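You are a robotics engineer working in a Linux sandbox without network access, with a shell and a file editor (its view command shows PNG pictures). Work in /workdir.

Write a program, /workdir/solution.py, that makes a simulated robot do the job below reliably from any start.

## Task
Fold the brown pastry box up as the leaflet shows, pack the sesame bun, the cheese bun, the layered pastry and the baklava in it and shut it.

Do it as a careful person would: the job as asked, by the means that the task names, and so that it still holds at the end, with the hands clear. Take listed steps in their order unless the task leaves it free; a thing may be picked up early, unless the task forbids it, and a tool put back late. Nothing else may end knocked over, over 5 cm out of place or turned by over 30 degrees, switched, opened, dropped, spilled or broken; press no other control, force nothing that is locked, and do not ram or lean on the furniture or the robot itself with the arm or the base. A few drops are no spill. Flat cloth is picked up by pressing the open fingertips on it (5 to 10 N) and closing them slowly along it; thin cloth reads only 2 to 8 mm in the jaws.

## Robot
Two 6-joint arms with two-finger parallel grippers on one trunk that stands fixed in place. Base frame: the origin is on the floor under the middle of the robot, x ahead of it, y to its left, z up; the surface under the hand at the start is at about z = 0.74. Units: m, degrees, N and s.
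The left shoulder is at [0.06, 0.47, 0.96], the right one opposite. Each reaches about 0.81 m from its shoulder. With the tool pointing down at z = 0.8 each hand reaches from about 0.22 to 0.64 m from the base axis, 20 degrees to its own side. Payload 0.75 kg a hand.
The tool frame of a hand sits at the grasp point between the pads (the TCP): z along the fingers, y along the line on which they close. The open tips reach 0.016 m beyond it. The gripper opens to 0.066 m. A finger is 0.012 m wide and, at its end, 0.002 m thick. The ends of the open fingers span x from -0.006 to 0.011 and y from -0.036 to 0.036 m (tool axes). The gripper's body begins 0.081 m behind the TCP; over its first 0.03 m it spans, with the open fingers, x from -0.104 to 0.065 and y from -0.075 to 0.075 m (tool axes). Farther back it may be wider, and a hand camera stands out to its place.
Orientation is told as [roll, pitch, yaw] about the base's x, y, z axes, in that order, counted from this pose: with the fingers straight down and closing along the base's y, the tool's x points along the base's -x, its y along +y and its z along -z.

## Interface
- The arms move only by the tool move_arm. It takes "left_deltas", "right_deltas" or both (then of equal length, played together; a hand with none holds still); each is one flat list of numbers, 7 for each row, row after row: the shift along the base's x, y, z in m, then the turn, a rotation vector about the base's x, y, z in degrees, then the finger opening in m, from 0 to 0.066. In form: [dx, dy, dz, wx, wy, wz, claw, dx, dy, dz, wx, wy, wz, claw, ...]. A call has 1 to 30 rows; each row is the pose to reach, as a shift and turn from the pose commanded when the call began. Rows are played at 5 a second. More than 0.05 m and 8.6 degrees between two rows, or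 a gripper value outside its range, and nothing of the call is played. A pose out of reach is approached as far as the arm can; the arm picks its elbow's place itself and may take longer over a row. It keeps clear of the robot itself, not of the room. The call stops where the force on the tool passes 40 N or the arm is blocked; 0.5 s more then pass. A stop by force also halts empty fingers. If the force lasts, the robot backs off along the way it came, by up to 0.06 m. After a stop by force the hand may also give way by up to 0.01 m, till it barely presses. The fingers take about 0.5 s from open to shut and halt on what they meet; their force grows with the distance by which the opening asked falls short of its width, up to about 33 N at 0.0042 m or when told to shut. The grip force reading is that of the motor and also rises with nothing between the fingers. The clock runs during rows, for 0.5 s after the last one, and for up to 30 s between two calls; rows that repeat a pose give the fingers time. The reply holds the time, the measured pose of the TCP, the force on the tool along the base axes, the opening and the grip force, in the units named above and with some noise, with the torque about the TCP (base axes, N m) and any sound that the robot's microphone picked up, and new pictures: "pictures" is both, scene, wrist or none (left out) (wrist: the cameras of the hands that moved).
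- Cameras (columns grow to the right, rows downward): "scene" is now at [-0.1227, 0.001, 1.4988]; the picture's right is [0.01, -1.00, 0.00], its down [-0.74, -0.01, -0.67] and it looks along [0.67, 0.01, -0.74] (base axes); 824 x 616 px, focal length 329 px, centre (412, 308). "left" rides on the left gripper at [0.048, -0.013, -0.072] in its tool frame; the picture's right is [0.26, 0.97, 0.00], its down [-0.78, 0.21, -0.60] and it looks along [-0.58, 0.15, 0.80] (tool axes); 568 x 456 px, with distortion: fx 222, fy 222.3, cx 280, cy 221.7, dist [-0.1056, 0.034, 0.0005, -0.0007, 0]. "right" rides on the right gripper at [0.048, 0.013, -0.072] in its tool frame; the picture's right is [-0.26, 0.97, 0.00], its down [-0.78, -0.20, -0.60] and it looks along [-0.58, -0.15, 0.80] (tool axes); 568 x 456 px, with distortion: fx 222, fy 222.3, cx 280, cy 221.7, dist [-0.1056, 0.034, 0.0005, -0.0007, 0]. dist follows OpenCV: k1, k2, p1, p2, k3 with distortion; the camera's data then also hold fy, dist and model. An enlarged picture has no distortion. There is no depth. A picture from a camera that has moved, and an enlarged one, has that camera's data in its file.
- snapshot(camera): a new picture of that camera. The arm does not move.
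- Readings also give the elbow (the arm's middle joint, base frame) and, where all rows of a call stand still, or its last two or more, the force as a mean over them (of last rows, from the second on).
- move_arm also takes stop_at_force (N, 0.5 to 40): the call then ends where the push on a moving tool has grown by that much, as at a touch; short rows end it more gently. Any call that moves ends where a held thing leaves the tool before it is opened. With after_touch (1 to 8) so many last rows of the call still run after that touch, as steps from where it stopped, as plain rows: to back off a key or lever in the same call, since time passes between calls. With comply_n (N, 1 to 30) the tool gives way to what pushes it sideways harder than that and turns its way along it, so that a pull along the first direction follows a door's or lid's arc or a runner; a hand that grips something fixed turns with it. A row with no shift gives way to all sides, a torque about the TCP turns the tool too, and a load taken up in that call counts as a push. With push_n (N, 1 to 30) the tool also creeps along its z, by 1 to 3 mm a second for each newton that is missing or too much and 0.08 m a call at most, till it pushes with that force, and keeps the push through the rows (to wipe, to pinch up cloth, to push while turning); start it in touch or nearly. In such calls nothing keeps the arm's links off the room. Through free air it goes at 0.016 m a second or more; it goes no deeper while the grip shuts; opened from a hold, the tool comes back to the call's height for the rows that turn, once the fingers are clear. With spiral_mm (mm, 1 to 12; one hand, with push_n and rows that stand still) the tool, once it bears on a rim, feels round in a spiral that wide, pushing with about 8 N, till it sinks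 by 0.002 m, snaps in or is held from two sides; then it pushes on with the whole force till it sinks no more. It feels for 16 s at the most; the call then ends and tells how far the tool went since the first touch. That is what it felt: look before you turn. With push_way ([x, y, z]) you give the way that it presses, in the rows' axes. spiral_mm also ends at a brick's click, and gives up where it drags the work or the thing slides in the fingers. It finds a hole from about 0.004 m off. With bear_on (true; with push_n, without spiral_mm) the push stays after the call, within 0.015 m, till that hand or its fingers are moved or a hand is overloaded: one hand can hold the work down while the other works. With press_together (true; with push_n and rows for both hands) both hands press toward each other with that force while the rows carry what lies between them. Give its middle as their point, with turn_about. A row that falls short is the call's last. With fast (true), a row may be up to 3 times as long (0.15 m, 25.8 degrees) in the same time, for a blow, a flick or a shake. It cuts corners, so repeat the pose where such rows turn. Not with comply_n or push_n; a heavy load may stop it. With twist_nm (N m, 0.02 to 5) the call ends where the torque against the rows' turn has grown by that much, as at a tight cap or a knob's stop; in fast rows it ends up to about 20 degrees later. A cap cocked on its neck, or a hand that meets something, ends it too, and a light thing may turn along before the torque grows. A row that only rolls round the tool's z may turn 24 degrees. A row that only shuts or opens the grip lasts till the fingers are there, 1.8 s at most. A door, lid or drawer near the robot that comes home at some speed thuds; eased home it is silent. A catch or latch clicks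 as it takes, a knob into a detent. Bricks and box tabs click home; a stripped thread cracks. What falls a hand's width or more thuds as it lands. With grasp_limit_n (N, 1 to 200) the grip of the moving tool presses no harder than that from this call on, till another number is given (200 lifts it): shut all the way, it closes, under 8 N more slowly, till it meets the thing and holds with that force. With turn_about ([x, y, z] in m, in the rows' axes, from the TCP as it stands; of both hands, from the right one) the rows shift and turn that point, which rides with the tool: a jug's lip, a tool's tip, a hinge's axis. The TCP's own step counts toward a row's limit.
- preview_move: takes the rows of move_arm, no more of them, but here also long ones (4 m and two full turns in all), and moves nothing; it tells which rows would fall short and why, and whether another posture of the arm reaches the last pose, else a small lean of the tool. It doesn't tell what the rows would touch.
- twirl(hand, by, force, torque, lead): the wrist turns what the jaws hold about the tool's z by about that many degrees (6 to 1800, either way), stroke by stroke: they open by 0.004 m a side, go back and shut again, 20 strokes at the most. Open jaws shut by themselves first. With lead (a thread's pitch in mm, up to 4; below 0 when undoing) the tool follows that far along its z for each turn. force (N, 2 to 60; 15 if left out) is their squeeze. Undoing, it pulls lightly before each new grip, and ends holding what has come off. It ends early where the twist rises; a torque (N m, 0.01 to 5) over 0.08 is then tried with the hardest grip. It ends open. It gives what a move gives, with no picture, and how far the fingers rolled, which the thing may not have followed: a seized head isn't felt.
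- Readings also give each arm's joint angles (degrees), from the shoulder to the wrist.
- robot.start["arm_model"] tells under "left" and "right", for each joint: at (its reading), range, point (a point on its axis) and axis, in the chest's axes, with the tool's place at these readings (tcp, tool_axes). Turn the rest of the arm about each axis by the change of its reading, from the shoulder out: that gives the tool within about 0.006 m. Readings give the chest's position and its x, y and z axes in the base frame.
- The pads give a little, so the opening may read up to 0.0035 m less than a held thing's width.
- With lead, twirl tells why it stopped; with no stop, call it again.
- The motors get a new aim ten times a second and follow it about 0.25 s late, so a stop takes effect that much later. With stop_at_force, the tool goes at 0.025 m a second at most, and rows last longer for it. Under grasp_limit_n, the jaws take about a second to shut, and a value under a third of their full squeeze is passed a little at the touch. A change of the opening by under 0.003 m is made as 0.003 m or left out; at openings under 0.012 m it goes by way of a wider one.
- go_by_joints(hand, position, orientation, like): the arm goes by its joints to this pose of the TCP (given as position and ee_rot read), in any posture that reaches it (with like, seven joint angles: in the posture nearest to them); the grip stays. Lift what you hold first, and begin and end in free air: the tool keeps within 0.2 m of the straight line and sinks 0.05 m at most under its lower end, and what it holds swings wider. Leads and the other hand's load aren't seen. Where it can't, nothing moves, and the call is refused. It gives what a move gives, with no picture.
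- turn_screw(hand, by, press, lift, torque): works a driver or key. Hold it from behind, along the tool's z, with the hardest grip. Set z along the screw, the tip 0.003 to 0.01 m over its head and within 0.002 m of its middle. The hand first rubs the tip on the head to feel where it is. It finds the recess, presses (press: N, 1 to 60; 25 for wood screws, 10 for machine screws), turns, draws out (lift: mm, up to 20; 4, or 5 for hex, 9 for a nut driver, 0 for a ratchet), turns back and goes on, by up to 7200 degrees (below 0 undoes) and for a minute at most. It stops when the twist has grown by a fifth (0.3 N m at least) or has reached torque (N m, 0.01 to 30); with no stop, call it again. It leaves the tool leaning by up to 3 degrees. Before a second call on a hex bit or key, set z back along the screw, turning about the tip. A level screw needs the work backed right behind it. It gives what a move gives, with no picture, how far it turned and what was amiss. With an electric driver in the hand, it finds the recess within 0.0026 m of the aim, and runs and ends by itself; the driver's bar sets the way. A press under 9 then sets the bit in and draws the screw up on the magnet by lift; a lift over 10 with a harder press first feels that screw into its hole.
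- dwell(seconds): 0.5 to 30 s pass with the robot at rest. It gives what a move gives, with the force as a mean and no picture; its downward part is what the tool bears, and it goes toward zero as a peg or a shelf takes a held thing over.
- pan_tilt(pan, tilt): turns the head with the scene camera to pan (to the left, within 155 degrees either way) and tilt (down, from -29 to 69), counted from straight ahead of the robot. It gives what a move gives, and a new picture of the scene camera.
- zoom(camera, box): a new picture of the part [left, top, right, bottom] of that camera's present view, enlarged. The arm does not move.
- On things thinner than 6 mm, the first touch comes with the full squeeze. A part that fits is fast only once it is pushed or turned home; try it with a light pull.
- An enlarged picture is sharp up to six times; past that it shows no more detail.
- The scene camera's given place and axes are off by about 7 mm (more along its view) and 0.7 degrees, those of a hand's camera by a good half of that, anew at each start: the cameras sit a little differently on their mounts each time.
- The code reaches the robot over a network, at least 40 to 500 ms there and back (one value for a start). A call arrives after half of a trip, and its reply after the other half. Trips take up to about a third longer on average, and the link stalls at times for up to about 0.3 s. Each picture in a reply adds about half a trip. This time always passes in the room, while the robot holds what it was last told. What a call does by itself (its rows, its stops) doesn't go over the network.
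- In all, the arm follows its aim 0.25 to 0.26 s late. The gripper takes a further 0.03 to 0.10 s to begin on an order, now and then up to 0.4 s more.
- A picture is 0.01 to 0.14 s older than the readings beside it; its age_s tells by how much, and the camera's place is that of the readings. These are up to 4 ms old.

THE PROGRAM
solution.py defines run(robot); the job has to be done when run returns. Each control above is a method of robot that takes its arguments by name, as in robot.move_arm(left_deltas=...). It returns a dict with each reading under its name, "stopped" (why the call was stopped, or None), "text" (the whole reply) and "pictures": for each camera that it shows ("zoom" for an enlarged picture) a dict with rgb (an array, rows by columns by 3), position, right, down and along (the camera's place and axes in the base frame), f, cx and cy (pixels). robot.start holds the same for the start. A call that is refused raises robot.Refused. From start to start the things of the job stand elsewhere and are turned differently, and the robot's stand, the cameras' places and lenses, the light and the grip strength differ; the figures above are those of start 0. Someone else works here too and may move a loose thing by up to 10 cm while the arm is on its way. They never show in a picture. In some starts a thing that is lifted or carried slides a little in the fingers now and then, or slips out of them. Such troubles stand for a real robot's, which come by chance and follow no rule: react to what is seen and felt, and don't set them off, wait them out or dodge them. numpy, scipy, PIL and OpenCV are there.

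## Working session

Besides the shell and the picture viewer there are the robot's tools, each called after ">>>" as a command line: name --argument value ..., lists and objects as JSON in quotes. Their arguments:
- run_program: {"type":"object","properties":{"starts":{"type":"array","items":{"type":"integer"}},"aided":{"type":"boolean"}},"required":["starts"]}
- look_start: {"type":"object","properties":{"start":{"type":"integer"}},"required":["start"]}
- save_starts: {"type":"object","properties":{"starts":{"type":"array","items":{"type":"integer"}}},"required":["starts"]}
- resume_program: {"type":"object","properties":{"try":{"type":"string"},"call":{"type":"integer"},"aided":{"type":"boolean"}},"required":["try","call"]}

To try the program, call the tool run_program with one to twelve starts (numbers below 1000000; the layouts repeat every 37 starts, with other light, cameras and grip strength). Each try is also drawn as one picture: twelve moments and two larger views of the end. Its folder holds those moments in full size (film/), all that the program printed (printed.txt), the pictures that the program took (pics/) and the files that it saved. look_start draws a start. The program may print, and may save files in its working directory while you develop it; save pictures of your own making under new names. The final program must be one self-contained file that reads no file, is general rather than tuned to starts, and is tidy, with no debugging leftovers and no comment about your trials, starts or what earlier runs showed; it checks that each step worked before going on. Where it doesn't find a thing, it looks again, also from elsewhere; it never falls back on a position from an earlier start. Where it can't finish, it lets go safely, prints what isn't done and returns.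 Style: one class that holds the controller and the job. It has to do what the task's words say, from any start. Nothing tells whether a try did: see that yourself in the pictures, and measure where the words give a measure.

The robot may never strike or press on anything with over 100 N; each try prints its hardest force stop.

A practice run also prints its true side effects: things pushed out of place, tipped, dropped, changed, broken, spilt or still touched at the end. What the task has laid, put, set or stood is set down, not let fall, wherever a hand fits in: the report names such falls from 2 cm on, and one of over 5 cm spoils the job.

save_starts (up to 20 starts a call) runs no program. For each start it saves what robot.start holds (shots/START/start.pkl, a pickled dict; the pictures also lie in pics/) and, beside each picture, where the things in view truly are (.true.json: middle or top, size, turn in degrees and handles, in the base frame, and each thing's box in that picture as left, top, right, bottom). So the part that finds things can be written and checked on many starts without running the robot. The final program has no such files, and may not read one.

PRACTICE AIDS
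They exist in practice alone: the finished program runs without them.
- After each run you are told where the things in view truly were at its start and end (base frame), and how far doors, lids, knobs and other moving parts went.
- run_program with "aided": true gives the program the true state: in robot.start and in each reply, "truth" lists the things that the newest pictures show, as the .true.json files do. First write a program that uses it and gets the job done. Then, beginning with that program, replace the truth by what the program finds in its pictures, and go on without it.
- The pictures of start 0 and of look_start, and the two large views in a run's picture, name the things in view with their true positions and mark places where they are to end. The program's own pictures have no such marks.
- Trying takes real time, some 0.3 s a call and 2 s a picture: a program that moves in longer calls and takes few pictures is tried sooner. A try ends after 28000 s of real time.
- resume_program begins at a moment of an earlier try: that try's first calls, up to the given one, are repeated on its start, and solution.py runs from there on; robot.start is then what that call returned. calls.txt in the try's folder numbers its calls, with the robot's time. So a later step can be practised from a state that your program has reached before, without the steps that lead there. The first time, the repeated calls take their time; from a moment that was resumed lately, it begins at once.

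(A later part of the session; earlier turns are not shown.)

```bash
s=s.replace('''        shots = [self.measure_shot(*self.find_blank())]
''','''        self.park(LEFT, RIGHT)
        view, fit = self.find_blank()
        shots = [self.measure_shot(view, fit)]
''')
s=s.replace('''            self.park(hand)

    def fit_loosely''','''            self.park(hand)
            if sum(shot.view.camera == hand for shot in shots) < 4:
                raise Setback(f"the {hand} hand's camera does not see the flat box")
            before = self.box
            self.look()
            if apart(before, self.box) > 0.006:
                raise Setback("the flat box has been moved")
        self.room = free_room(self.view(SCENE, self.head))

    def fit_loosely''')
open('src/c_ctrl.py','w').write(s)
E
cat > src/d_job.py <<'E'

    # ------------------------------------------------------------ holding and sliding the box

    def hover(self, hand, p, R, gap, finger=0, watch=False):
        """Brings the tip to p from above; with watch, only if the box is still where it was."""
        height = self.clear_height(hand)
        if self.hands[hand].p[2] < height - 0.005:
            self.lift(hand)
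        self.steer_finger(hand, finger)
        self.travel({hand: dict(p=vec(p[0], p[1], max(p[2], height)), R=R, gap=gap)})
        if watch:
            self.confirm_box()
        self.move({hand: dict(p=p)}, hold=1)
        self.settle(hand)

    def confirm_box(self):
        before = self.box
        self.look()
        if apart(before, self.box) > 0.008:
            raise Setback("the box has been moved")

    def press_down(self, hand, x, y, R, force, gap=0.0, height=CARD):
        """Sets the fingertips on the card and leaves them pressing."""
        self.steer_finger(hand, 0)
        spot = self.at(x, y, height + self.tip_clearance(hand, R))
        self.hover(hand, spot + 0.014 * Z, R, gap, watch=True)
        self.move({hand: [dict(p=spot), dict(push=-force / 2 * Z), dict(push=-force * Z)]}, step=0.005)

    def pressing(self, hand):
        return self.hands[hand].push[2] < -8

    def crowding(self, place, spare):
        """How deep the box at (x, y, yaw), with further points that need room, would reach into other things."""
        points = apply(flat_pose(*place), np.vstack([card_points(np.eye(4), self.folds)[::2], *spare]))
        return np.maximum(0.012 - self.room(points), 0).max()

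    def station(self, xs, ys, spare=()):
        """The free place that is nearest to the first x and y; the others are their bounds."""
        places = [vec(x, y, 0) for x in np.arange(xs[1], xs[2] + 0.001, 0.005) for y in np.arange(ys[1], ys[2] + 0.001, 0.005)]
        return min(places, key=lambda place: 8 * self.crowding(place, spare) + np.hypot(place[0] - xs[0], place[1] - ys[0]))

    def route(self, goal):
        """Places along the way to a goal, bent round what is in between."""
        start, shares = place_of(self.box), np.linspace(0, 1, 9)[:, None]
        routes = [(start + (goal - start) * shares + vec(x, y, 0) * np.sin(np.pi * shares), np.hypot(x, y))
                  for x in (0, -0.03, 0.03) for y in (0, -0.02, 0.02, 0.04)]
        return min(routes, key=lambda route: sum(self.crowding(place, ()) for place in route[0]) + route[1] / 5)[0]

    def slide(self, goal, force=12):
        """Slides the box under the two left fingertips that press on it; they creep a little ahead of it."""
        state, places = self.hands[LEFT], self.route(goal)
        count = 1 + int(max(np.linalg.norm(np.diff(places[:, :2], axis=0), axis=1).sum() / 0.02, abs(goal[2] - places[0, 2]) / 4))
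        path, last = [], state.p
        for share in np.arange(1, count + 1) / count:
            place = vec(*(np.interp(share, np.linspace(0, 1, len(places)), column) for column in places.T))
            motion = flat_pose(*place + 0.1 * (place - places[0])) @ np.linalg.inv(self.box)
            p = apply(motion, state.p)
            path.append(dict(p=p, R=motion[:3, :3] @ state.R, push=force * (0.45 * unit(p - last + 1e-9) - Z)))
            last = p
        self.move({LEFT: path + [dict(push=-force * Z)]})
        self.box = flat_pose(*goal)

    def bring_to(self, goal, slack=0.008):
        """Slides the box to a place, unless it is there already."""
        for _ in range(5):
            if apart(self.box, flat_pose(*goal)) < slack:
                return
            self.park(RIGHT)
            if not self.pressing(LEFT) or np.abs(self.in_box(self.tip(LEFT))[:2]).max() > 0.06:
                flat = self.folds[list(SIDE.values())].max() < 30
                x, y = np.clip(0.37 - self.box[0, 3], -0.04, 0.04) * flat, 0.04 * flat
                self.press_down(LEFT, x, y, self.reaching(LEFT, [self.at(x, y)], 0), 12, 0.06 if flat else 0.05)
            self.slide(goal)
            self.look()
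        if apart(self.box, flat_pose(*goal)) > 2.5 * slack:
            raise Setback("the box does not slide to where it is needed")

    def until(self, done, action, tries, trouble):
        """Repeats an action, which ends with a look at its outcome, until it is done."""
        for _ in range(tries):
            if done():
                return
            try:
                action()
            except Setback as setback:
                print(f"Starting over, as {setback}.")
                self.let_go()
                self.take_stock()
        if not done():
            raise Setback(trouble)

    def take_stock(self):
        """Looks at the box after a step was broken off, with the creases in question that were being folded."""
        if self.room is not None:
            self.look(*self.questions)

    def check(self, *hands):
        """Parks the hands and looks at the creases that are being folded."""
        self.park(*hands)
        self.look(*self.questions)

    # ------------------------------------------------------------ sides and ears

    def pry(self, e, y, force):
        """Pushes one open finger against the edge of a flat side and lifts the edge by friction."""
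        R, inward, length = self.leaning(e * 8, 0, 90), self.way(-e, 0), 0.0535
        finger, rest = -int(np.sign(R[:, 1] @ inward)), np.clip(self.folds[SIDE[e]], 0, 20)
        self.steer_finger(LEFT, finger)
        c0, s0 = cos_sin(rest)
        edge = self.at(e * (SIDE_X + length * (c0 - 0.14 * s0)), y, self.tip_clearance(LEFT, R))
        self.hover(LEFT, edge - inward * 0.01 + 0.014 * Z, R, FULL_GAP, finger)
        holding = self.hands[RIGHT].push
        self.move({LEFT: [dict(p=edge - inward * 0.01), dict(push=-5 * Z), dict(p=edge),
                          dict(push=inward * force / 2 - 5 * Z), dict(push=inward * force - 4 * Z)],
                   RIGHT: [{}, {}, {}, dict(push=holding - inward * force / 4), dict(push=holding - inward * force / 2)]},
                  step=0.005)
        start = self.tip(LEFT)
        arc = [dict(p=start, push=force * inward)]
        for angle in range(5, 41, 5):
            c, s = cos_sin(rest + angle)
            arc.append(dict(p=start + length * ((c0 - c) * inward + (s - s0) * Z), push=np.interp(angle, (20, 40), (force, 6)) * inward))
        self.move({LEFT: arc, RIGHT: [{}] * 6 + [dict(push=holding)]}, hold=1)
        if self.miss(LEFT) @ inward < 0.009:
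            return True
        self.move({LEFT: [dict(push=NONE), dict(p=edge - inward * 0.012 + 0.05 * Z)]})
        self.lift(LEFT)
        self.look(angles_of(SIDE[e], 0, 24), hands=[LEFT])
        return False

    def behind(self, hinge, out, radius, angle, force=2.0):
        """A fingertip behind a panel that it pushes over, round a crease of the floor."""
        c, s = cos_sin(angle)
        along, normal = c * out + s * Z, c * Z - s * out
        return dict(p=self.at(*(hinge + along * radius + (Z - normal) * CARD / 2)), push=force * self.way(*normal))

    def raise_side(self, e):
        """Folds a side nearly flat onto the floor, since the crease gives back two fifths of it."""
        self.questions = angles_of(SIDE[e], 0, 114), angles_of(EAR[e, 1], -69, 30), angles_of(EAR[e, -1], -69, 30)
        if e > 0:
            self.bring_to(self.station((0.355, 0.33, 0.37), (0.17, 0.16, 0.205), [vec(0.16, 0, 0)]))
        else:
            self.bring_to(self.station((0.405, 0.395, 0.415), (0.17, 0.15, 0.205)))
        self.park(LEFT)
        x, y, lean, force = (0, -0.04, (0, -33), 22) if e > 0 else (0.03, -0.075, (-5, -33), 22)
        self.press_down(RIGHT, x, y, self.reaching(RIGHT, [self.at(x, y)], 0, lean, 0.595), force)
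        self.look()
        hinge, out, rest = vec(e * SIDE_X, 0.005, 0), e * X, self.folds[SIDE[e]]
        if rest > 20:
            R = self.leaning(e * 8, 0, 90)
            spot = hinge + out * (WALL * max(cos_sin(rest)[0], 0.2) + 0.014) + Z * max(0.006, 0.044 * cos_sin(rest - 25)[1])
            self.hover(LEFT, self.at(*spot), R, 0.06, int(np.sign(R[:, 1] @ self.way(*out))))
        elif not any(self.pry(e, hinge[1], force) for force in ((16, 18, 18, 18) if e > 0 else (9, 12, 15, 15))):
            raise Setback("the side could not be lifted")
        path = [dict(self.behind(hinge, out, 0.044, angle), gap=np.interp(angle, (55, 110), (0.06, 0.02)))
                for angle in np.linspace(max(rest, 52), 136, 10)]
        path += [self.behind(hinge, out, 0.044, angle, force) for angle, force in ((143, 6), (150, 10), (150, 10), (157, 13), (163, 16))]
        self.move({LEFT: path}, hold=12)
        self.move({LEFT: [self.behind(hinge, out, 0.046, angle, 0) for angle in (150, 135, 120, 105, 90, 78)]})
        self.folds[[SIDE[e], EAR[e, 1], EAR[e, -1]]] = 94, -40, -40
        self.check(LEFT, RIGHT)

    def raise_sides(self):
        for e in (1, -1):
            self.until(lambda: self.folds[SIDE[e]] > 86, lambda: self.raise_side(e), 5, "a side does not stay up")

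    def on_panel(self, panel, angles, point, along, normal):
        """Tip and tool for jaws that straddle a panel at a point, all given in the flat blank."""
        T = panel_poses(self.box, with_angles(self.folds, angles))[panel]
        return dict(p=apply(T, point), R=T[:3, :3] @ tool_axes(along, normal))

    def on_ear(self, e, f, angle, side=94):
        """Jaws that straddle an ear from above; the hand's camera swings round the far side."""
        c, s = cos_sin(np.interp(angle, (60, 100), (24, 0)) if f < 0 else 0)
        return self.on_panel(EAR[e, f], {EAR[e, f]: angle, SIDE[e]: side}, vec(e * 0.118, f * 0.125, 0), vec(-e * c, f * s, 0), -f * Z)

    def fold_ear(self, e, f):
        self.questions = angles_of(SIDE[e], 69, 108), angles_of(EAR[e, f], -69, 114)
        if not self.pressing(RIGHT):
            self.bring_to(self.station((0.36, 0.34, 0.385), (0.175, 0.165, 0.215)))
            self.park(LEFT)
            self.press_down(RIGHT, 0, -0.19, self.leaning(0, -28, -90), 16, 0.05)
            self.look()
        rest, top = self.folds[EAR[e, f]], 158 if f > 0 else 154
        start = max(rest, 15)
        grip, spot = self.on_ear(e, f, start), self.on_ear(e, f, rest, self.folds[SIDE[e]])["p"]
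        self.hover(LEFT, spot + 0.04 * Z, grip["R"], 0.045)
        self.move({LEFT: [dict(p=spot), dict(p=grip["p"], gap=0.0)]}, step=0.015, hold=4, grasp_limit_n=12)
        self.move({LEFT: [self.on_ear(e, f, angle) for angle in np.linspace(start, top, 19)[1:]]}, twist=8.2, hold=12)
        back = [self.on_ear(e, f, angle) for angle in np.linspace(top, 0.56 * top, 10)[1:]]
        self.move({LEFT: back + [dict(gap=0.02), {}, dict(p=back[-1]["p"] + 0.07 * Z)]}, twist=8.2)
        self.folds[EAR[e, f]] = 0.56 * top
        self.check(LEFT)

    def fold_ears(self):
        for e, f in ((1, 1), (-1, 1), (1, -1), (-1, -1)):
            self.until(lambda: self.folds[EAR[e, f]] > 76, lambda: self.fold_ear(e, f), 4, "an ear does not stay in")
        self.park(RIGHT)

    # ------------------------------------------------------------ front wall

    def across_front(self, outward, sideways=0):
        """Tool that closes across the front wall, leaning out from the wall and along it."""
        return self.box[:3, :3] @ turn(outward * X) @ turn(sideways * Y) @ self.leaning(0, 0, 0, False)

    def hold_floor(self):
        if not self.pressing(LEFT):
            self.press_down(LEFT, 0, 0.02, self.leaning(0, 22, 90), 16, 0.04)
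            self.look()

    def raise_front(self):
        """Lifts the end of the inner wall by friction, gets under it and pushes the front wall up."""
        self.questions = [front_angles(np.arange(0, 95, 1.5), (0, 10, 20))]
        self.hold_floor()
        end, holding = -0.2035 + 0.112 * (1 - cos_sin(self.folds[FRONT])[0]), self.hands[LEFT].push
        self.hover(RIGHT, self.at(0, end - 0.01, 0.015), self.across_front(8), FULL_GAP, -1)
        self.move({RIGHT: [dict(p=self.at(0, end - 0.01, 0.001)), dict(push=-5 * Z), dict(p=self.at(0, end, 0.001)),
                           dict(push=self.way(0, 4, -5)), dict(push=self.way(0, 8, -4))],
                   LEFT: [{}, {}, {}, dict(push=holding - self.way(0, 2)), dict(push=holding - self.way(0, 4))]}, step=0.005)
        start = min(self.in_box(self.tip(RIGHT))[1], -0.198)
        path = [dict(p=self.at(0, start + y, z), R=self.across_front(lean), push=self.way(0, force))
                for y, z, lean, force in ((0, 0.003, 8, 8), (0.001, 0.009, 8, 8), (0.002, 0.015, 8, 7), (0.004, 0.021, 8, 5),
                                          (0.008, 0.027, 9, 4), (0.016, 0.031, 11, 3), (0.032, 0.031, 16, 2),
                                          (0.053, 0.027, 22, 2), (0.075, 0.024, 28, 2))]
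        self.move({RIGHT: path, LEFT: [{}] * 4 + [dict(push=holding)]}, step=0.012)
        hinge = vec(0, -END_Y, 0)
        self.move({RIGHT: [self.behind(hinge, -Y, 0.04, angle, 3) for angle in np.linspace(45, 100, 7)]}, hold=12)
        self.move({RIGHT: [self.behind(hinge, -Y, 0.042, angle, 0) for angle in (85, 70, 60)] + [dict(p=self.at(0, -0.175, 0.125))]})
        self.folds[FRONT] = 54
        self.check(RIGHT)

    def roll_pose(self, front, over, lean, reach):
        """One fingertip on the inner wall near its end, the other behind the front wall."""
        top = min(0.8 * over, 90)
        folds = with_angles(self.folds, {FRONT: front, TOP: top, INNER: over - top})
        p, (c, s) = apply(panel_poses(np.eye(4), folds)[INNER], vec(0, -0.152 - reach, -CARD / 2)), cos_sin(over)
        slack = np.interp(over, (135, 165), (0.008, 0.001))
        gap = min((p[1] + END_Y + CARD / 2 + slack) / cos_sin(lean)[0], 0.064) if over > 80 else 0.064
        push = self.way(0, c, -s) * np.interp(over, (20, 60, 140, 165), (0, 4, 4, 0))
        return dict(p=self.at(*p), R=self.across_front(lean, np.interp(lean, (0, 30), (-32, 0))), gap=gap, push=push)

    def roll_inner_wall(self):
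        """Rolls the inner wall over the ears and squeezes it against the front wall."""
        self.questions = [front_angles(range(30, 97, 3), range(0, 187, 6))]
        self.hold_floor()
        self.bring_to(self.station((0.35, 0.335, 0.37), (0.14, 0.125, 0.17)))
        self.move({LEFT: dict(push=-16 * Z)})
        stages = ((12, 35, 0.042), (35, 35, 0.043), (55, 34, 0.043), (75, 32, 0.043), (90, 26, 0.042), (105, 18, 0.042),
                  (120, 10, 0.042), (135, 5, 0.042), (150, 2, 0.042), (160, 0, 0.04), (170, 0, 0.036), (180, 0, 0.032))
        front, over = self.folds[FRONT], self.folds[TOP] + self.folds[INNER]
        stages = stages[sum(stage[0] < over - 5 for stage in stages[1:5]):]
        start = self.roll_pose(front, *stages[0])
        self.hover(RIGHT, start["p"] + self.way(0, -1, stages[0][0] / 60) * 0.018, start["R"], 0.064, 1)
        self.move({RIGHT: [self.roll_pose(angle, *stages[0]) for angle in np.linspace(min(front + 6, 88), 88, 3)]}, step=0.015)
        path = [self.roll_pose(90, *stage) for stage in stages[1:] for _ in range(1 + (stage[0] >= 120))]
        self.move({RIGHT: path}, step=0.01, twist=6, grasp_limit_n=200)
        self.move({RIGHT: dict(gap=0.004)}, hold=5)
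        squeezed = self.hands[RIGHT].p
        self.move({RIGHT: [dict(gap=0.012, p=squeezed + self.way(0, 0.002)), {}, {},
                           dict(push=NONE, gap=0.025, p=squeezed + self.way(0, 0.008)), {}]})
        self.folds[[FRONT, TOP, INNER]] = 90, 75, 103
        self.check(LEFT, RIGHT)

    def seat_tabs(self, force):
        """Draws the inner wall down between light jaws, then presses on the wall's top to square it."""
        self.hover(LEFT, self.at(0, -0.088, 0.026), self.across_front(0), 0.03, watch=True)
        self.move({LEFT: dict(gap=0.0)}, hold=5, grasp_limit_n=force)
        self.move({LEFT: dict(p=self.at(0, -0.088, 0.014), push=-force * Z)}, step=0.003, hold=2)
        self.move({LEFT: [dict(push=NONE), dict(gap=0.03), {}]}, hold=1)
        self.park(LEFT)
        self.press_down(RIGHT, 0, -0.082, self.leaning(0, -30, -90), 15, 0.06, height=WALL + CARD)
        self.move({RIGHT: [dict(push=-force * Z) for force in (20, 20, 24, 24, 28)]}, hold=5)
        self.check(RIGHT)

    def front_is_rolled(self):
        return self.folds[FRONT] > 82 and self.folds[TOP] + self.folds[INNER] > 160

    def build_front_wall(self):
        forces = iter((5, 8, 12, 15))
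        self.until(lambda: self.folds[FRONT] > 35, self.raise_front, 7, "the front wall does not come up")
        self.until(self.front_is_rolled, self.roll_inner_wall, 4, "the inner wall does not stay rolled over")
        self.seat_tabs(next(forces))
        self.until(lambda: self.clicks >= 2, lambda: self.seat_tabs(next(forces)), 3, "the tabs do not click into their slots")
        self.folds[[FRONT, TOP, INNER, *SIDE.values()]] = 90

    # ------------------------------------------------------------ back wall and lid

    def rise(self):
        return self.folds[BACK] + self.folds[LID]

    def on_front_wall(self, tilt):
        """Jaws across the rolled wall, with the tray tipped about its back edge."""
        R = turn(-tilt * X)
        p = vec(0, END_Y, min(tilt / 5000, 0.003)) + R @ vec(0, -0.088 - END_Y, 0.03)
        return dict(p=self.at(*p), R=self.box[:3, :3] @ R @ self.leaning(0, 0, 0, False))

    def crease_back_wall(self):
        """Tips the empty tray against the flat lid, so that the lid stands off the table afterwards."""
        self.questions = [lid_angles(0, 45)]
        self.hover(LEFT, **self.on_front_wall(0), gap=0.03, watch=True)
        self.move({LEFT: dict(gap=0.0)}, hold=4, grasp_limit_n=20)
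        self.move({LEFT: [self.on_front_wall(tilt) for tilt in range(5, 66, 5)]}, hold=8)
        self.move({LEFT: [self.on_front_wall(tilt) for tilt in (*range(60, 5, -5), 7, 4, 2, 0)]})
        self.move({LEFT: dict(gap=0.03)}, hold=1)
        self.folds[BACK] = 17
        self.check(LEFT)

    def hold_front_wall(self):
        if not self.pressing(RIGHT):
            self.park(LEFT)
            self.bring_to(self.station((0.35, 0.335, 0.37), (0.14, 0.125, 0.16)), 0.015)
            self.park(LEFT)
            self.press_down(RIGHT, 0, -0.087, self.leaning(0, -30, -90), 16, 0.06, height=WALL + CARD)
            self.look()

    def behind_lid(self, rise, reach, lean):
        """A fingertip on the outer face of the lid, with the back wall as far up as it goes before the lid bends."""
        back = min(rise, np.interp(rise, (0, 20, 100), (0, 12, 90)))
        T = panel_poses(self.box, with_angles(self.folds, {BACK: back, LID: rise - back}))[LID]
        return dict(p=apply(T, vec(0, LID_START + reach, -CARD / 2)), R=self.leaning(0, lean, 0))

    def raise_lid(self):
        """Gets a finger under the lid and pushes it over until the back wall stands."""
        self.questions = [lid_angles(0, 90)]
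        self.hold_front_wall()
        rest = np.clip(self.rise() - 5, 6, 30)
        start = self.behind_lid(rest, 0.245, 30)
        self.hover(LEFT, start["p"], start["R"], FULL_GAP, 1)
        stages = ((rest + 2, 0.215, 30), (rest + 14, 0.205, 30), (48, 0.195, 30), (58, 0.18, 25), (72, 0.165, 12),
                  (86, 0.16, 0), (100, 0.16, 0), (115, 0.165, 0), (126, 0.165, 0))
        rising = [self.behind_lid(*stage) for stage in stages]
        self.move({LEFT: rising}, hold=12)
        self.move({LEFT: rising[:1:-1]})
        self.move({LEFT: dict(p=self.hands[LEFT].p - 0.085 * self.hands[LEFT].R[:, 2])})
        self.folds[[BACK, LID]] = 38, 16
        self.check(LEFT)

    def raise_back_wall(self):
        self.until(lambda: self.rise() > 10, self.crease_back_wall, 3, "the back wall does not take a crease")
        self.until(lambda: self.rise() > 40, self.raise_lid, 4, "the back wall does not stay up")

    def on_wing(self, e, angle, slant, back=0.0):
        """Jaws that straddle a wing from above, slanted away from the lid."""
        c, s = cos_sin(slant)
        along, point = vec(-e * s, -c, 0), vec(e * (LID_X + np.interp(slant, (20, 45), (0.028, 0.035))), 0.285, 0)
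        return self.on_panel(WING[e], {WING[e]: angle}, point - along * back, along, -e * Z)

    def fold_wing(self, e):
        """A first, steep grip folds the wing most of the way; only a slanted one can take it nearly flat."""
        self.questions = lid_angles(max(self.rise() - 20, 0), self.rise() + 20), angles_of(WING[e], -12, 114), angles_of(FLAP, -60, 30)
        self.hold_front_wall()
        rest = self.folds[WING[e]]
        slant, top, force = (20, 136, 20) if rest < 55 else (45, 162, 200)
        self.hover(LEFT, **self.on_wing(e, rest, slant, 0.042), gap=0.04 if rest < 55 else 0.03)
        self.move({LEFT: [self.on_wing(e, rest, slant), dict(gap=0.0)]}, step=0.02, hold=4, grasp_limit_n=force)
        self.move({LEFT: [self.on_wing(e, angle, slant) for angle in np.linspace(rest, top, 18)[1:]]}, twist=8.2, hold=12)
        sprung = 0.555 * top
        back = [self.on_wing(e, angle, slant) for angle in np.linspace(top, sprung, 10)[1:]]
        self.move({LEFT: back + [dict(gap=0.016), {}, self.on_wing(e, sprung, slant, 0.045)]}, twist=8.2)
        self.folds[WING[e]] = sprung
        self.check(LEFT)

    def fold_wings(self):
        for e in (1, -1):
            self.until(lambda: self.folds[WING[e]] > 87, lambda: self.fold_wing(e), 6, "a wing does not stay folded")

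    def on_flap(self, angle, back=0.0):
        """Jaws that straddle the flap from its edge; they lower the lid as they turn, to spare the wrist."""
        lowered = {panel: np.interp(angle, (60, 120), (self.folds[panel], low)) for panel, low in ((BACK, 28), (LID, 8))}
        return self.on_panel(FLAP, {FLAP: angle, **lowered}, vec(0, LID_END + 0.026 + back, 0), -Y, -Z)

    def bend_flap(self):
        self.questions = lid_angles(15, 85), angles_of(FLAP, -60, 114)
        self.hold_front_wall()
        rest = min(self.folds[FLAP], 70)
        self.hover(LEFT, **self.on_flap(rest, 0.04), gap=0.04)
        self.move({LEFT: [self.on_flap(rest), dict(gap=0.0)]}, step=0.02, hold=4, grasp_limit_n=200)
        self.move({LEFT: [self.on_flap(angle) for angle in np.linspace(rest, 146, 24)[1:]]}, twist=8.2, hold=12)
        back = [self.on_flap(angle) for angle in np.linspace(146, 80, 9)[1:]]
        self.move({LEFT: back + [dict(gap=0.03), {}, self.on_flap(80, 0.04)]}, twist=8.2)
        self.folds[[FLAP, BACK]] = 82, 28
        self.check(LEFT)

    def fold_flap(self):
        self.until(lambda: self.folds[FLAP] > 70, self.bend_flap, 4, "the flap does not stay folded")
        self.park(RIGHT)

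    # ------------------------------------------------------------ packing

    def lies_in_box(self, pastry):
        return np.abs(self.in_box(vec(*pastry.xy, TABLE))[:2]).max() < SIDE_X - 0.012

    def count_pastries(self):
        """Finds the pastries: first in and beside the box, then farther off, then with the right hand's camera."""
        def add(view, middle, span):
            for pastry in find_pastries(view, middle, span):
                same = [other for other in found if other.kind is pastry.kind or np.linalg.norm(other.xy - pastry.xy) < 0.035]
                if len(same) < 1 + (pastry.kind is BUN) and all(np.linalg.norm(other.xy - pastry.xy) > 0.035 for other in found):
                    found.append(pastry)

        found, areas = [], [(self.at(0, 0), 0.075), (vec(0.42, -0.22), 0.24), (vec(0.42, 0.05), 0.24), (vec(0.65, -0.2), 0.24)]
        for middle, span in areas:
            if len(found) < 4:
                add(self.area_view(middle, span), middle, span)
        for middle in (self.at(0, -0.02), self.at(0, -0.18), vec(0.3, -0.15), vec(0.3, -0.3), vec(0.48, -0.25)):
            if len(found) < 4:
                spot = vec(*middle[:2], TABLE + 0.14)
                self.travel({RIGHT: dict(p=spot, R=self.reaching(RIGHT, [spot], -90, (0, -15)), gap=FULL_GAP)}, hold=2)
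                add(self.hand_view(RIGHT), middle, 0.09)
        return found

    def free_place(self, pastry, packed):
        """The pastry's own place in the box or, if another has come to lie there, the roomiest one."""
        def room(xy):
            sizes = [(other.kind.width + pastry.kind.width, other.kind.length + pastry.kind.length) for other in packed]
            return min([(np.abs(self.in_box(vec(*other.xy, TABLE))[:2] - xy) - np.array(size) / 2).max()
                        for other, size in zip(packed, sizes)] + [0.008])

        own = [xy for kind, xy in PLACES_IN_BOX if kind is pastry.kind]
        limit = vec(0.057, 0.068) - vec(pastry.kind.width, pastry.kind.length) / 2
        grid = [limit * (x, y) for x in np.linspace(-1, 1, 9) for y in np.linspace(-1, 1, 13)]
        return max(own + grid, key=lambda xy: room(xy) - 0.05 * min(np.linalg.norm(xy - spot) for spot in own))

    def carry_path(self, pastry, place, R, swing, tip_by):
        """Waypoints from a grasp to the place in the box: low over the table, and high only over the wall."""
        start, end = vec(*pastry.xy, TABLE + 0.012), self.at(*place, 0.013 + 0.03 * abs(np.sin(np.radians(tip_by))))
        axis = unit(np.cross(Z, shoulder(RIGHT) - start))
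        near = np.abs(self.in_box(start)[:2]).max() < 0.16
        before = self.at(place[0] / 2, -0.15, 0.056 + 0.026 * near)
        path = [dict(p=start + (before[2] - start[2]) * Z * up, R=turn(tip_by * axis) @ turn(swing * Z) @ R) for up in (0, 1)]
        path += [dict(p=before + (path[1]["p"] - before) * left, R=turn(tip_by * left * axis) @ turn(swing * left * Z) @ R)
                 for left in np.linspace(1, 0, 9)[1:]]
        return path + [dict(p=vec(*p[:2], TABLE + 0.082), R=R) for p in (before, end)] + [dict(p=end, R=R)]

    def plan_carry(self, pastry, place):
        """Of the ways that the arm can go, the one that tips the pastry and turns the joints least."""
        options, spot = [], self.at(*place, 0.013)
        for facing in (90, -90):
            for lean in (0, 8, 16, 24):
                R = self.reaching(RIGHT, [spot, spot + 0.07 * Z], facing, (0, -lean), 0.592)
                for swing in (pastry.yaw - yaw_of(self.box)) % 180 + np.arange(-360, 360, 180):
                    for tip_by in (0, 7, -7, 14, -14, 21, 28):
                        path = self.carry_path(pastry, place, R, swing, tip_by)
                        postures = [self.posture(RIGHT, row["p"], row["R"], 0.05) for row in path]
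                        if any(q is None for q in postures) or min(-row["R"][2, 2] for row in path) < cos_sin(33)[0]:
                            continue
                        steps = np.degrees(np.abs(np.diff(postures, axis=0)))
                        if steps.max() < 60 and np.abs(postures)[:, 5].max() < np.radians(165) and all(
                                clear_of_platform(row["p"], row["R"]) and wrist_reach(RIGHT, row["p"], row["R"]) < 0.594 for row in path):
                            options.append((abs(tip_by) + steps.sum() / 100 + lean / 10, R, swing, tip_by))
                            break
        if not options:
            raise Setback(f"the {pastry.kind.name} is out of reach")
        return min(options, key=lambda option: option[0])[1:]

    def look_down_on(self, pastry, grasp, height):
        """The pastry as the hand's camera sees it from above the grasp."""
        self.move({RIGHT: dict(p=grasp["p"] + height * Z, R=grasp["R"])}, hold=2)
        self.settle(RIGHT)
        for seen in find_pastries(self.hand_view(RIGHT), pastry.xy, 0.02):
            if seen.kind is pastry.kind:
                return seen
        raise Setback(f"the {pastry.kind.name} is no longer where it was")

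    def pack_one(self, pastry, place):
        R, swing, tip_by = self.plan_carry(pastry, place)
        grasp = self.carry_path(pastry, place, R, swing, tip_by)[0]
        self.hover(RIGHT, grasp["p"] + 0.088 * Z, grasp["R"], FULL_GAP)
        for height in (0.075, 0.04):
            seen = self.look_down_on(pastry, grasp, height)
            pastry, swing = seen, swing + (seen.yaw - pastry.yaw + 90) % 180 - 90
            grasp, *path, end = self.carry_path(pastry, place, R, swing, tip_by)
        self.move({RIGHT: [dict(grasp, p=grasp["p"] + 0.035 * Z), grasp]}, step=0.012, hold=1)
        self.move({RIGHT: dict(gap=0.0)}, hold=6, grasp_limit_n=2.5)
        if self.gap(RIGHT) < 0.6 * pastry.kind.width:
            raise Setback(f"the jaws missed the {pastry.kind.name}")
        self.hands[RIGHT].trim = np.zeros(6)
        self.move({RIGHT: path}, carrying=True, hold=1)
        self.settle(RIGHT)
        if self.gap(RIGHT) < 0.5 * pastry.kind.width:
            raise Setback(f"the {pastry.kind.name} has slipped out")
        self.move({RIGHT: end}, step=0.015, hold=2, carrying=True)
        self.move({RIGHT: dict(gap=pastry.kind.width + 0.006)}, hold=2)
        self.move({RIGHT: dict(p=end["p"] + 0.08 * Z)}, step=0.02)

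    def pack_next(self):
        """Packs the next pastry in the task's order: the redder bun has the sesame."""
        self.bring_to(self.station((0.35, 0.33, 0.36), (0.1, 0.08, 0.115)), 0.01)
        self.check(LEFT, RIGHT)
        pastries = self.count_pastries()
        self.packed = [pastry for pastry in pastries if self.lies_in_box(pastry)]
        waiting = [pastry for pastry in pastries if not self.lies_in_box(pastry)]
        if waiting:
            pastry = min(waiting, key=lambda p: (-p.kind.width, -p.redness))
            self.pack_one(pastry, self.free_place(pastry, self.packed))
        elif len(pastries) < 4:
            raise Setback("a pastry is not in sight")

    def pack(self):
        self.questions = [lid_angles(max(self.rise() - 12, 0), self.rise() + 12)]
        self.until(lambda: len(self.packed) == 4, self.pack_next, 14, "not all four pastries are in the box")

    # ------------------------------------------------------------ shutting

    def against(self, panel, angles, y, R, off=0.0):
        """The edges of both fingertips on the outer face of the lid or the flap."""
        T = panel_poses(self.box, with_angles(self.folds, angles))[panel]
        return dict(p=apply(T, vec(0, y, -CARD / 2 - off - TIP_HALF_WIDTH * abs(R[:, 0] @ T[:3, 2]))), R=R)

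    def on_lid(self, back, lid, reach, lean=15, off=0.0):
        return self.against(LID, {BACK: back, LID: lid}, LID_START + reach, self.leaning(0, lean, 90), off)

    def before_flap(self, lid, angle, reach=0.034, off=0.0):
        return self.against(FLAP, {BACK: 90, LID: lid, FLAP: angle}, LID_END + reach, self.leaning(0, -50, -90), off)

    def close_lid(self):
        """The left hand stands the back wall up and lowers the lid; the right one stops the tray, then tucks the flap in."""
        self.questions = [lid_angles(15, 186)]
        self.bring_to(self.station((0.35, 0.33, 0.36), (0.1, 0.08, 0.115)), 0.02)
        self.park(LEFT)
        self.hover(RIGHT, self.at(0, -0.108, 0.03), self.leaning(0, -50, -90), 0.05, watch=True)
        self.move({RIGHT: dict(p=self.at(0, -0.0975, 0.03))}, hold=1)
        back, lid = self.folds[[BACK, LID]]
        start = self.on_lid(back, lid, 0.15, 60, 0.02)
        self.hover(LEFT, start["p"] - 0.05 * start["R"][:, 2], start["R"], 0.04)
        self.hands[LEFT].trim = np.zeros(6)
        stages = [(back, lid, 0.13, 60), (45, 25, 0.1, 50), (58, 28, 0.07, 40), (68, 28, 0.04, 32), (80, 30, 0.025, 25),
                  (90, 32, 0.025, 20), (90, 32, 0.025, 20), (90, 45, 0.03), (90, 52, 0.05), (90, 60, 0.09), (90, 68, 0.12)]
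        self.move({LEFT: [start] + [self.on_lid(*stage) for stage in stages if stage[0] >= back]}, step=0.02, hold=1)
        self.expect_lid_to_yield()
        self.settle(LEFT)
        self.move({LEFT: {}}, hold=1)
        self.folds[[BACK, LID]] = 90, 68
        self.look(angles_of(LID, 54, 81))
        self.move({RIGHT: [dict(p=self.at(0, -0.115, 0.035)), dict(p=self.at(0, -0.125, 0.08)), self.before_flap(68, 78, off=0.008)]},
                  step=0.02, hold=1)
        self.settle(RIGHT)
        self.move({RIGHT: [self.before_flap(68, angle) for angle in (80, 90, 100, 110, 120)]}, step=0.008, hold=1)
        self.move({LEFT: [self.on_lid(90, angle, 0.12) for angle in (72, 76, 80)],
                   RIGHT: [self.before_flap(72, 120), self.before_flap(76, 120, 0.027)]}, step=0.005, hold=1)
        self.move({RIGHT: [dict(p=self.at(0, -0.11, 0.075)), dict(p=self.at(0, -0.15, 0.12))]})
        self.move({LEFT: [self.on_lid(90, angle, 0.15) for angle in (85, 90)]}, step=0.005, hold=2)
        self.expect_lid_to_yield()
        self.move({LEFT: [self.on_lid(90, 91, 0.15), dict(push=-5 * Z), dict(push=-10 * Z)]}, step=0.005, hold=6)
        self.move({LEFT: [dict(push=NONE), self.on_lid(90, 82, 0.15)]}, step=0.003, hold=2)
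        self.folds[[BACK, LID, FLAP]] = 90, 91, 90
        self.check(LEFT, RIGHT)

    def expect_lid_to_yield(self):
        if self.miss(LEFT)[2] > 0.012:
            raise Setback("the lid has landed on a wall")

    def shut(self):
        self.until(lambda: self.rise() > 175, self.close_lid, 5, "the lid does not stay shut")

    # ------------------------------------------------------------ the job

    def get_ready(self):
        self.until(lambda: self.room is not None, self.calibrate, 3, "the flat box could not be measured")

    def steps(self):
        return (("finding the box", self.get_ready), ("raising the sides", self.raise_sides), ("folding the ears in", self.fold_ears),
                ("building the front wall", self.build_front_wall), ("raising the back wall", self.raise_back_wall),
                ("folding the wings", self.fold_wings), ("folding the flap", self.fold_flap),
                ("packing the pastries", self.pack), ("shutting the lid", self.shut))

    def run(self):
        steps = self.steps()
        for k, (_, step) in enumerate(steps):
            try:
                step()
            except Setback as setback:
                self.let_go()
                print(f"Stopped, as {setback}. Not done: {', '.join(name for name, _ in steps[k:])}.")
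                return
        print("The box is folded, packed and shut.")


def run(robot):
    PastryBoxJob(robot).run()
E
sed -i 's/self.box, self.folds, self.room, self.clicks = None, np.zeros(PANEL_COUNT), None, 0/self.box, self.folds, self.questions = None, np.zeros(PANEL_COUNT), ()\n        self.room, self.clicks, self.packed = None, 0, []/' src/c_ctrl.py
cat > dry.py <<'E'
# dev: dry run with an ideal robot; reports reach, joint ranges, hand-hand and platform distances
from hm import *
import sys
class Dry(PastryBoxJob):
    def __init__(s,place,folds={}):
        s.joint_offset={h:np.zeros(6) for h in MIRROR}; s.box=flat_pose(*place); s.folds=with_angles(np.zeros(15),folds) if folds else np.zeros(15)
        s.room=lambda p: np.ones(len(p)); s.clicks=2; s.packed=[]; s.questions=(); s.hands={}; s.log=[]
        for h in MIRROR:
            s.hands[h]=st=SimpleNamespace(finger=0,lag=np.zeros(6),trim=np.zeros(6),p=vec(0.3,-0.52*MIRROR[h],1.03),R=s.leaning(0,0,45,False),gap=.066,push=NONE)
            st.q=s.posture(h,st.p,st.R,st.gap)
    def joints(s,h): return s.hands[h].q
    def gap(s,h): return max(s.hands[h].gap,.04*(s.hands[h].gap==0))
    def tip(s,h): return s.hands[h].p.copy()
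    def resync(s,h): pass
    def look(s,*a,**k): pass
    def bring_to(s,*a): pass
    def station(s,*a): pass
    def play(s,*a,**k): pass
    def move(s,paths,step=.03,twist=7,hold=0,**k):
        paths={h:[p] if isinstance(p,dict) else p for h,p in paths.items()}; rows=s.spread_out(paths,step,twist)
        f=sys._getframe(1); tag=f.f_code.co_name+':%d'%f.f_lineno
        for k in range(len(list(rows.values())[0])):
            for h in rows:
                st=s.hands[h]; r=rows[h][k]; q=inverse(h,r['p']-r['R']@s.tip_in_tool(h,r['gap']),r['R'],st.q)
                vars(st).update(r)
                if q is not None: st.q=q
            C={h:cloud(st.p,st.R,st.gap,st.finger)[::3] for h,st in s.hands.items()}
            d=dist(C[LEFT],C[RIGHT]) if np.linalg.norm(s.hands[LEFT].p-s.hands[RIGHT].p)<.4 else .3
            for h in rows:
                st=s.hands[h]; c=C[h]; pl=np.hypot(np.maximum(c[:,0]-PLATFORM_X,0),np.maximum(c[:,2]-PLATFORM_Z,0)).min()
                s.log.append((tag,h,wrist_reach(h,st.p+0,st.R) if 0 else np.linalg.norm(st.p-st.R@s.tip_in_tool(h,st.gap)-st.R[:,2]*WRIST_TO_TCP-shoulder(h)),d,pl,*np.degrees(st.q)))
    def report(s,name):
        for h in MIRROR:
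            L=[l for l in s.log if l[1]==h]
            if not L: continue
            A=np.array([l[2:] for l in L]); w=lambda i:L[i][0]
            print('%-14s'%name,h[0],'reach %.3f..%.3f(%s)'%(A[:,0].min(),A[:,0].max(),w(A[:,0].argmax())),'hands %.0f(%s)'%(A[:,1].min()*1e3,w(A[:,1].argmin())),'plat %.0f'%(A[:,2].min()*1e3),'J2 %d J3 %d J4 %d..%d J5 %d..%d J6 %d..%d'%(A[:,4].min(),A[:,5].max(),A[:,6].min(),A[:,6].max(),A[:,7].min(),A[:,7].max(),A[:,8].min(),A[:,8].max()))
def dry(name,place,folds,f):
    b=Dry(place,folds)
    try: f(b)
    except Setback as e: print(name,place,'SETBACK',e)
    b.report('%s %.3f %.3f'%(name,*place[:2])); return b
SIDES={7:94,8:94,11:-40,12:-40,13:-40,14:-40}; EARS={7:92,8:92,11:88,12:88,13:88,14:88}; TRAY={**EARS,1:90,2:90,3:90}
E
cat > t24.py <<'E'
from dry import *
for p in ((.355,.17,0),(.37,.205,0),(.33,.16,0)): dry('far',p,{},lambda b:b.raise_side(1))
for p in ((.405,.17,0),(.395,.15,0),(.415,.205,0)): dry('near',p,{7:94},lambda b:b.raise_side(-1))
for p in ((.36,.175,0),(.34,.165,0),(.385,.215,0),(.385,.165,0),(.40,.18,0)): dry('ears',p,SIDES,lambda b:b.fold_ears())
for p in ((.36,.175,0),(.385,.215,0)): dry('front',p,EARS,lambda b:b.raise_front())
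for p in ((.35,.14,0),(.37,.17,0),(.335,.125,0)): dry('roll',p,{**EARS,1:55},lambda b:(b.roll_inner_wall(),b.seat_tabs(5)))
E
python3 t24.py
```

```text
far 0.355 0.170 l reach 0.377..0.539(travel:774) hands 1(raise_side:1159) plat 152 J2 -21 J3 114 J4 0..6 J5 57..86 J6 32..125
far 0.355 0.170 r reach 0.377..0.571(lift:791) hands 5(lift:791) plat 110 J2 -21 J3 114 J4 0..26 J5 40..86 J6 -56..47
far 0.370 0.205 l reach 0.377..0.533(travel:774) hands 1(raise_side:1159) plat 167 J2 -21 J3 114 J4 0..5 J5 56..86 J6 32..121
far 0.370 0.205 r reach 0.377..0.595(travel:774) hands 10(lift:791) plat 121 J2 -21 J3 114 J4 0..23 J5 43..86 J6 -56..50
far 0.330 0.160 l reach 0.377..0.524(travel:774) hands 1(raise_side:1159) plat 128 J2 -21 J3 114 J4 0..6 J5 54..86 J6 32..128
far 0.330 0.160 r reach 0.377..0.549(travel:774) hands 5(lift:791) plat 85 J2 -21 J3 114 J4 0..28 J5 34..86 J6 -56..47
near 0.405 0.170 l reach 0.353..0.405(raise_side:1159) hands 18(raise_side:1160) plat 19 J2 -21 J3 120 J4 -13..0 J5 30..86 J6 32..156
near 0.405 0.170 r reach 0.377..0.580(travel:774) hands 44(lift:791) plat 182 J2 -21 J3 114 J4 0..25 J5 42..86 J6 -56..40
near 0.395 0.150 l reach 0.364..0.413(raise_side:1159) hands 18(raise_side:1160) plat 10 J2 -21 J3 117 J4 -12..0 J5 32..86 J6 32..159
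near 0.395 0.150 r reach 0.377..0.558(travel:774) hands 44(lift:791) plat 172 J2 -21 J3 114 J4 0..28 J5 36..86 J6 -56..36
near 0.415 0.205 l reach 0.331..0.388(raise_side:1159) hands 19(raise_side:1160) plat 29 J2 -21 J3 125 J4 -13..0 J5 27..86 J6 32..152
near 0.415 0.205 r reach 0.377..0.596(travel:774) hands 48(lift:791) plat 186 J2 -21 J3 114 J4 0..23 J5 42..86 J6 -56..41
ears 0.360 0.175 l reach 0.274..0.549(fold_ear:1190) hands 15(fold_ear:1192) plat 17 J2 -21 J3 137 J4 -20..26 J5 20..86 J6 -49..115
ears 0.360 0.175 r reach 0.377..0.467(travel:774) hands 300(travel:774) plat 105 J2 -21 J3 114 J4 0..38 J5 29..86 J6 -56..120
ears 0.340 0.165 l reach 0.266..0.541(fold_ear:1190) hands 15(fold_ear:1192) plat 0 J2 -21 J3 139 J4 -21..26 J5 19..86 J6 -46..118
ears 0.340 0.165 r reach 0.377..0.447(travel:774) hands 300(travel:774) plat 85 J2 -21 J3 114 J4 0..41 J5 26..86 J6 -56..119
ears 0.385 0.215 l reach 0.271..0.544(fold_ear:1190) hands 15(fold_ear:1192) plat 26 J2 -21 J3 138 J4 -18..34 J5 18..86 J6 -55..109
ears 0.385 0.215 r reach 0.377..0.513(travel:774) hands 300(travel:774) plat 130 J2 -21 J3 114 J4 0..30 J5 35..86 J6 -56..125
ears 0.385 0.165 l reach 0.299..0.574(fold_ear:1190) hands 15(fold_ear:1192) plat 26 J2 -21 J3 132 J4 -17..25 J5 23..86 J6 -49..114
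ears 0.385 0.165 r reach 0.377..0.476(travel:774) hands 300(travel:774) plat 130 J2 -21 J3 114 J4 0..37 J5 32..86 J6 -56..117
ears 0.400 0.180 l reach 0.302..0.577(fold_ear:1190) hands 15(fold_ear:1192) plat 36 J2 -21 J3 131 J4 -16..28 J5 22..86 J6 -52..111
ears 0.400 0.180 r reach 0.377..0.497(travel:774) hands 300(travel:774) plat 145 J2 -21 J3 114 J4 0..34 J5 34..86 J6 -56..119
front 0.360 0.175 l reach 0.356..0.376(travel:774) hands 66(raise_front:1226) plat 105 J2 -17 J3 119 J4 2..43 J5 27..82 J6 39..101
front 0.360 0.175 r reach 0.377..0.574(raise_front:1228) hands 23(raise_front:1228) plat 115 J2 -21 J3 114 J4 0..23 J5 42..86 J6 -56..53
front 0.385 0.215 l reach 0.359..0.376(travel:774) hands 66(raise_front:1226) plat 130 J2 -17 J3 118 J4 2..42 J5 30..82 J6 38..94
front 0.385 0.215 r reach 0.377..0.622(raise_front:1228) hands 23(raise_front:1228) plat 140 J2 -21 J3 114 J4 0..19 J5 53..86 J6 -56..54
roll 0.350 0.140 l reach 0.368..0.519(travel:774) hands 8(lift:791) plat 95 J2 -21 J3 116 J4 0..41 J5 26..86 J6 32..111
roll 0.350 0.140 r reach 0.377..0.558(roll_inner_wall:1257) hands 3(roll_inner_wall:1257) plat 57 J2 -21 J3 114 J4 -36..50 J5 31..86 J6 -56..129
roll 0.370 0.170 l reach 0.367..0.507(travel:774) hands 9(lift:791) plat 115 J2 -21 J3 116 J4 0..42 J5 28..86 J6 32..106
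roll 0.370 0.170 r reach 0.377..0.593(roll_inner_wall:1257) hands 3(roll_inner_wall:1257) plat 76 J2 -21 J3 114 J4 -33..45 J5 33..86 J6 -56..133
roll 0.335 0.125 l reach 0.366..0.523(travel:774) hands 8(lift:791) plat 80 J2 -21 J3 116 J4 0..42 J5 24..86 J6 32..115
roll 0.335 0.125 r reach 0.377..0.539(roll_inner_wall:1257) hands 3(roll_inner_wall:1257) plat 42 J2 -21 J3 114 J4 -37..54 J5 29..86 J6 -56..128
```

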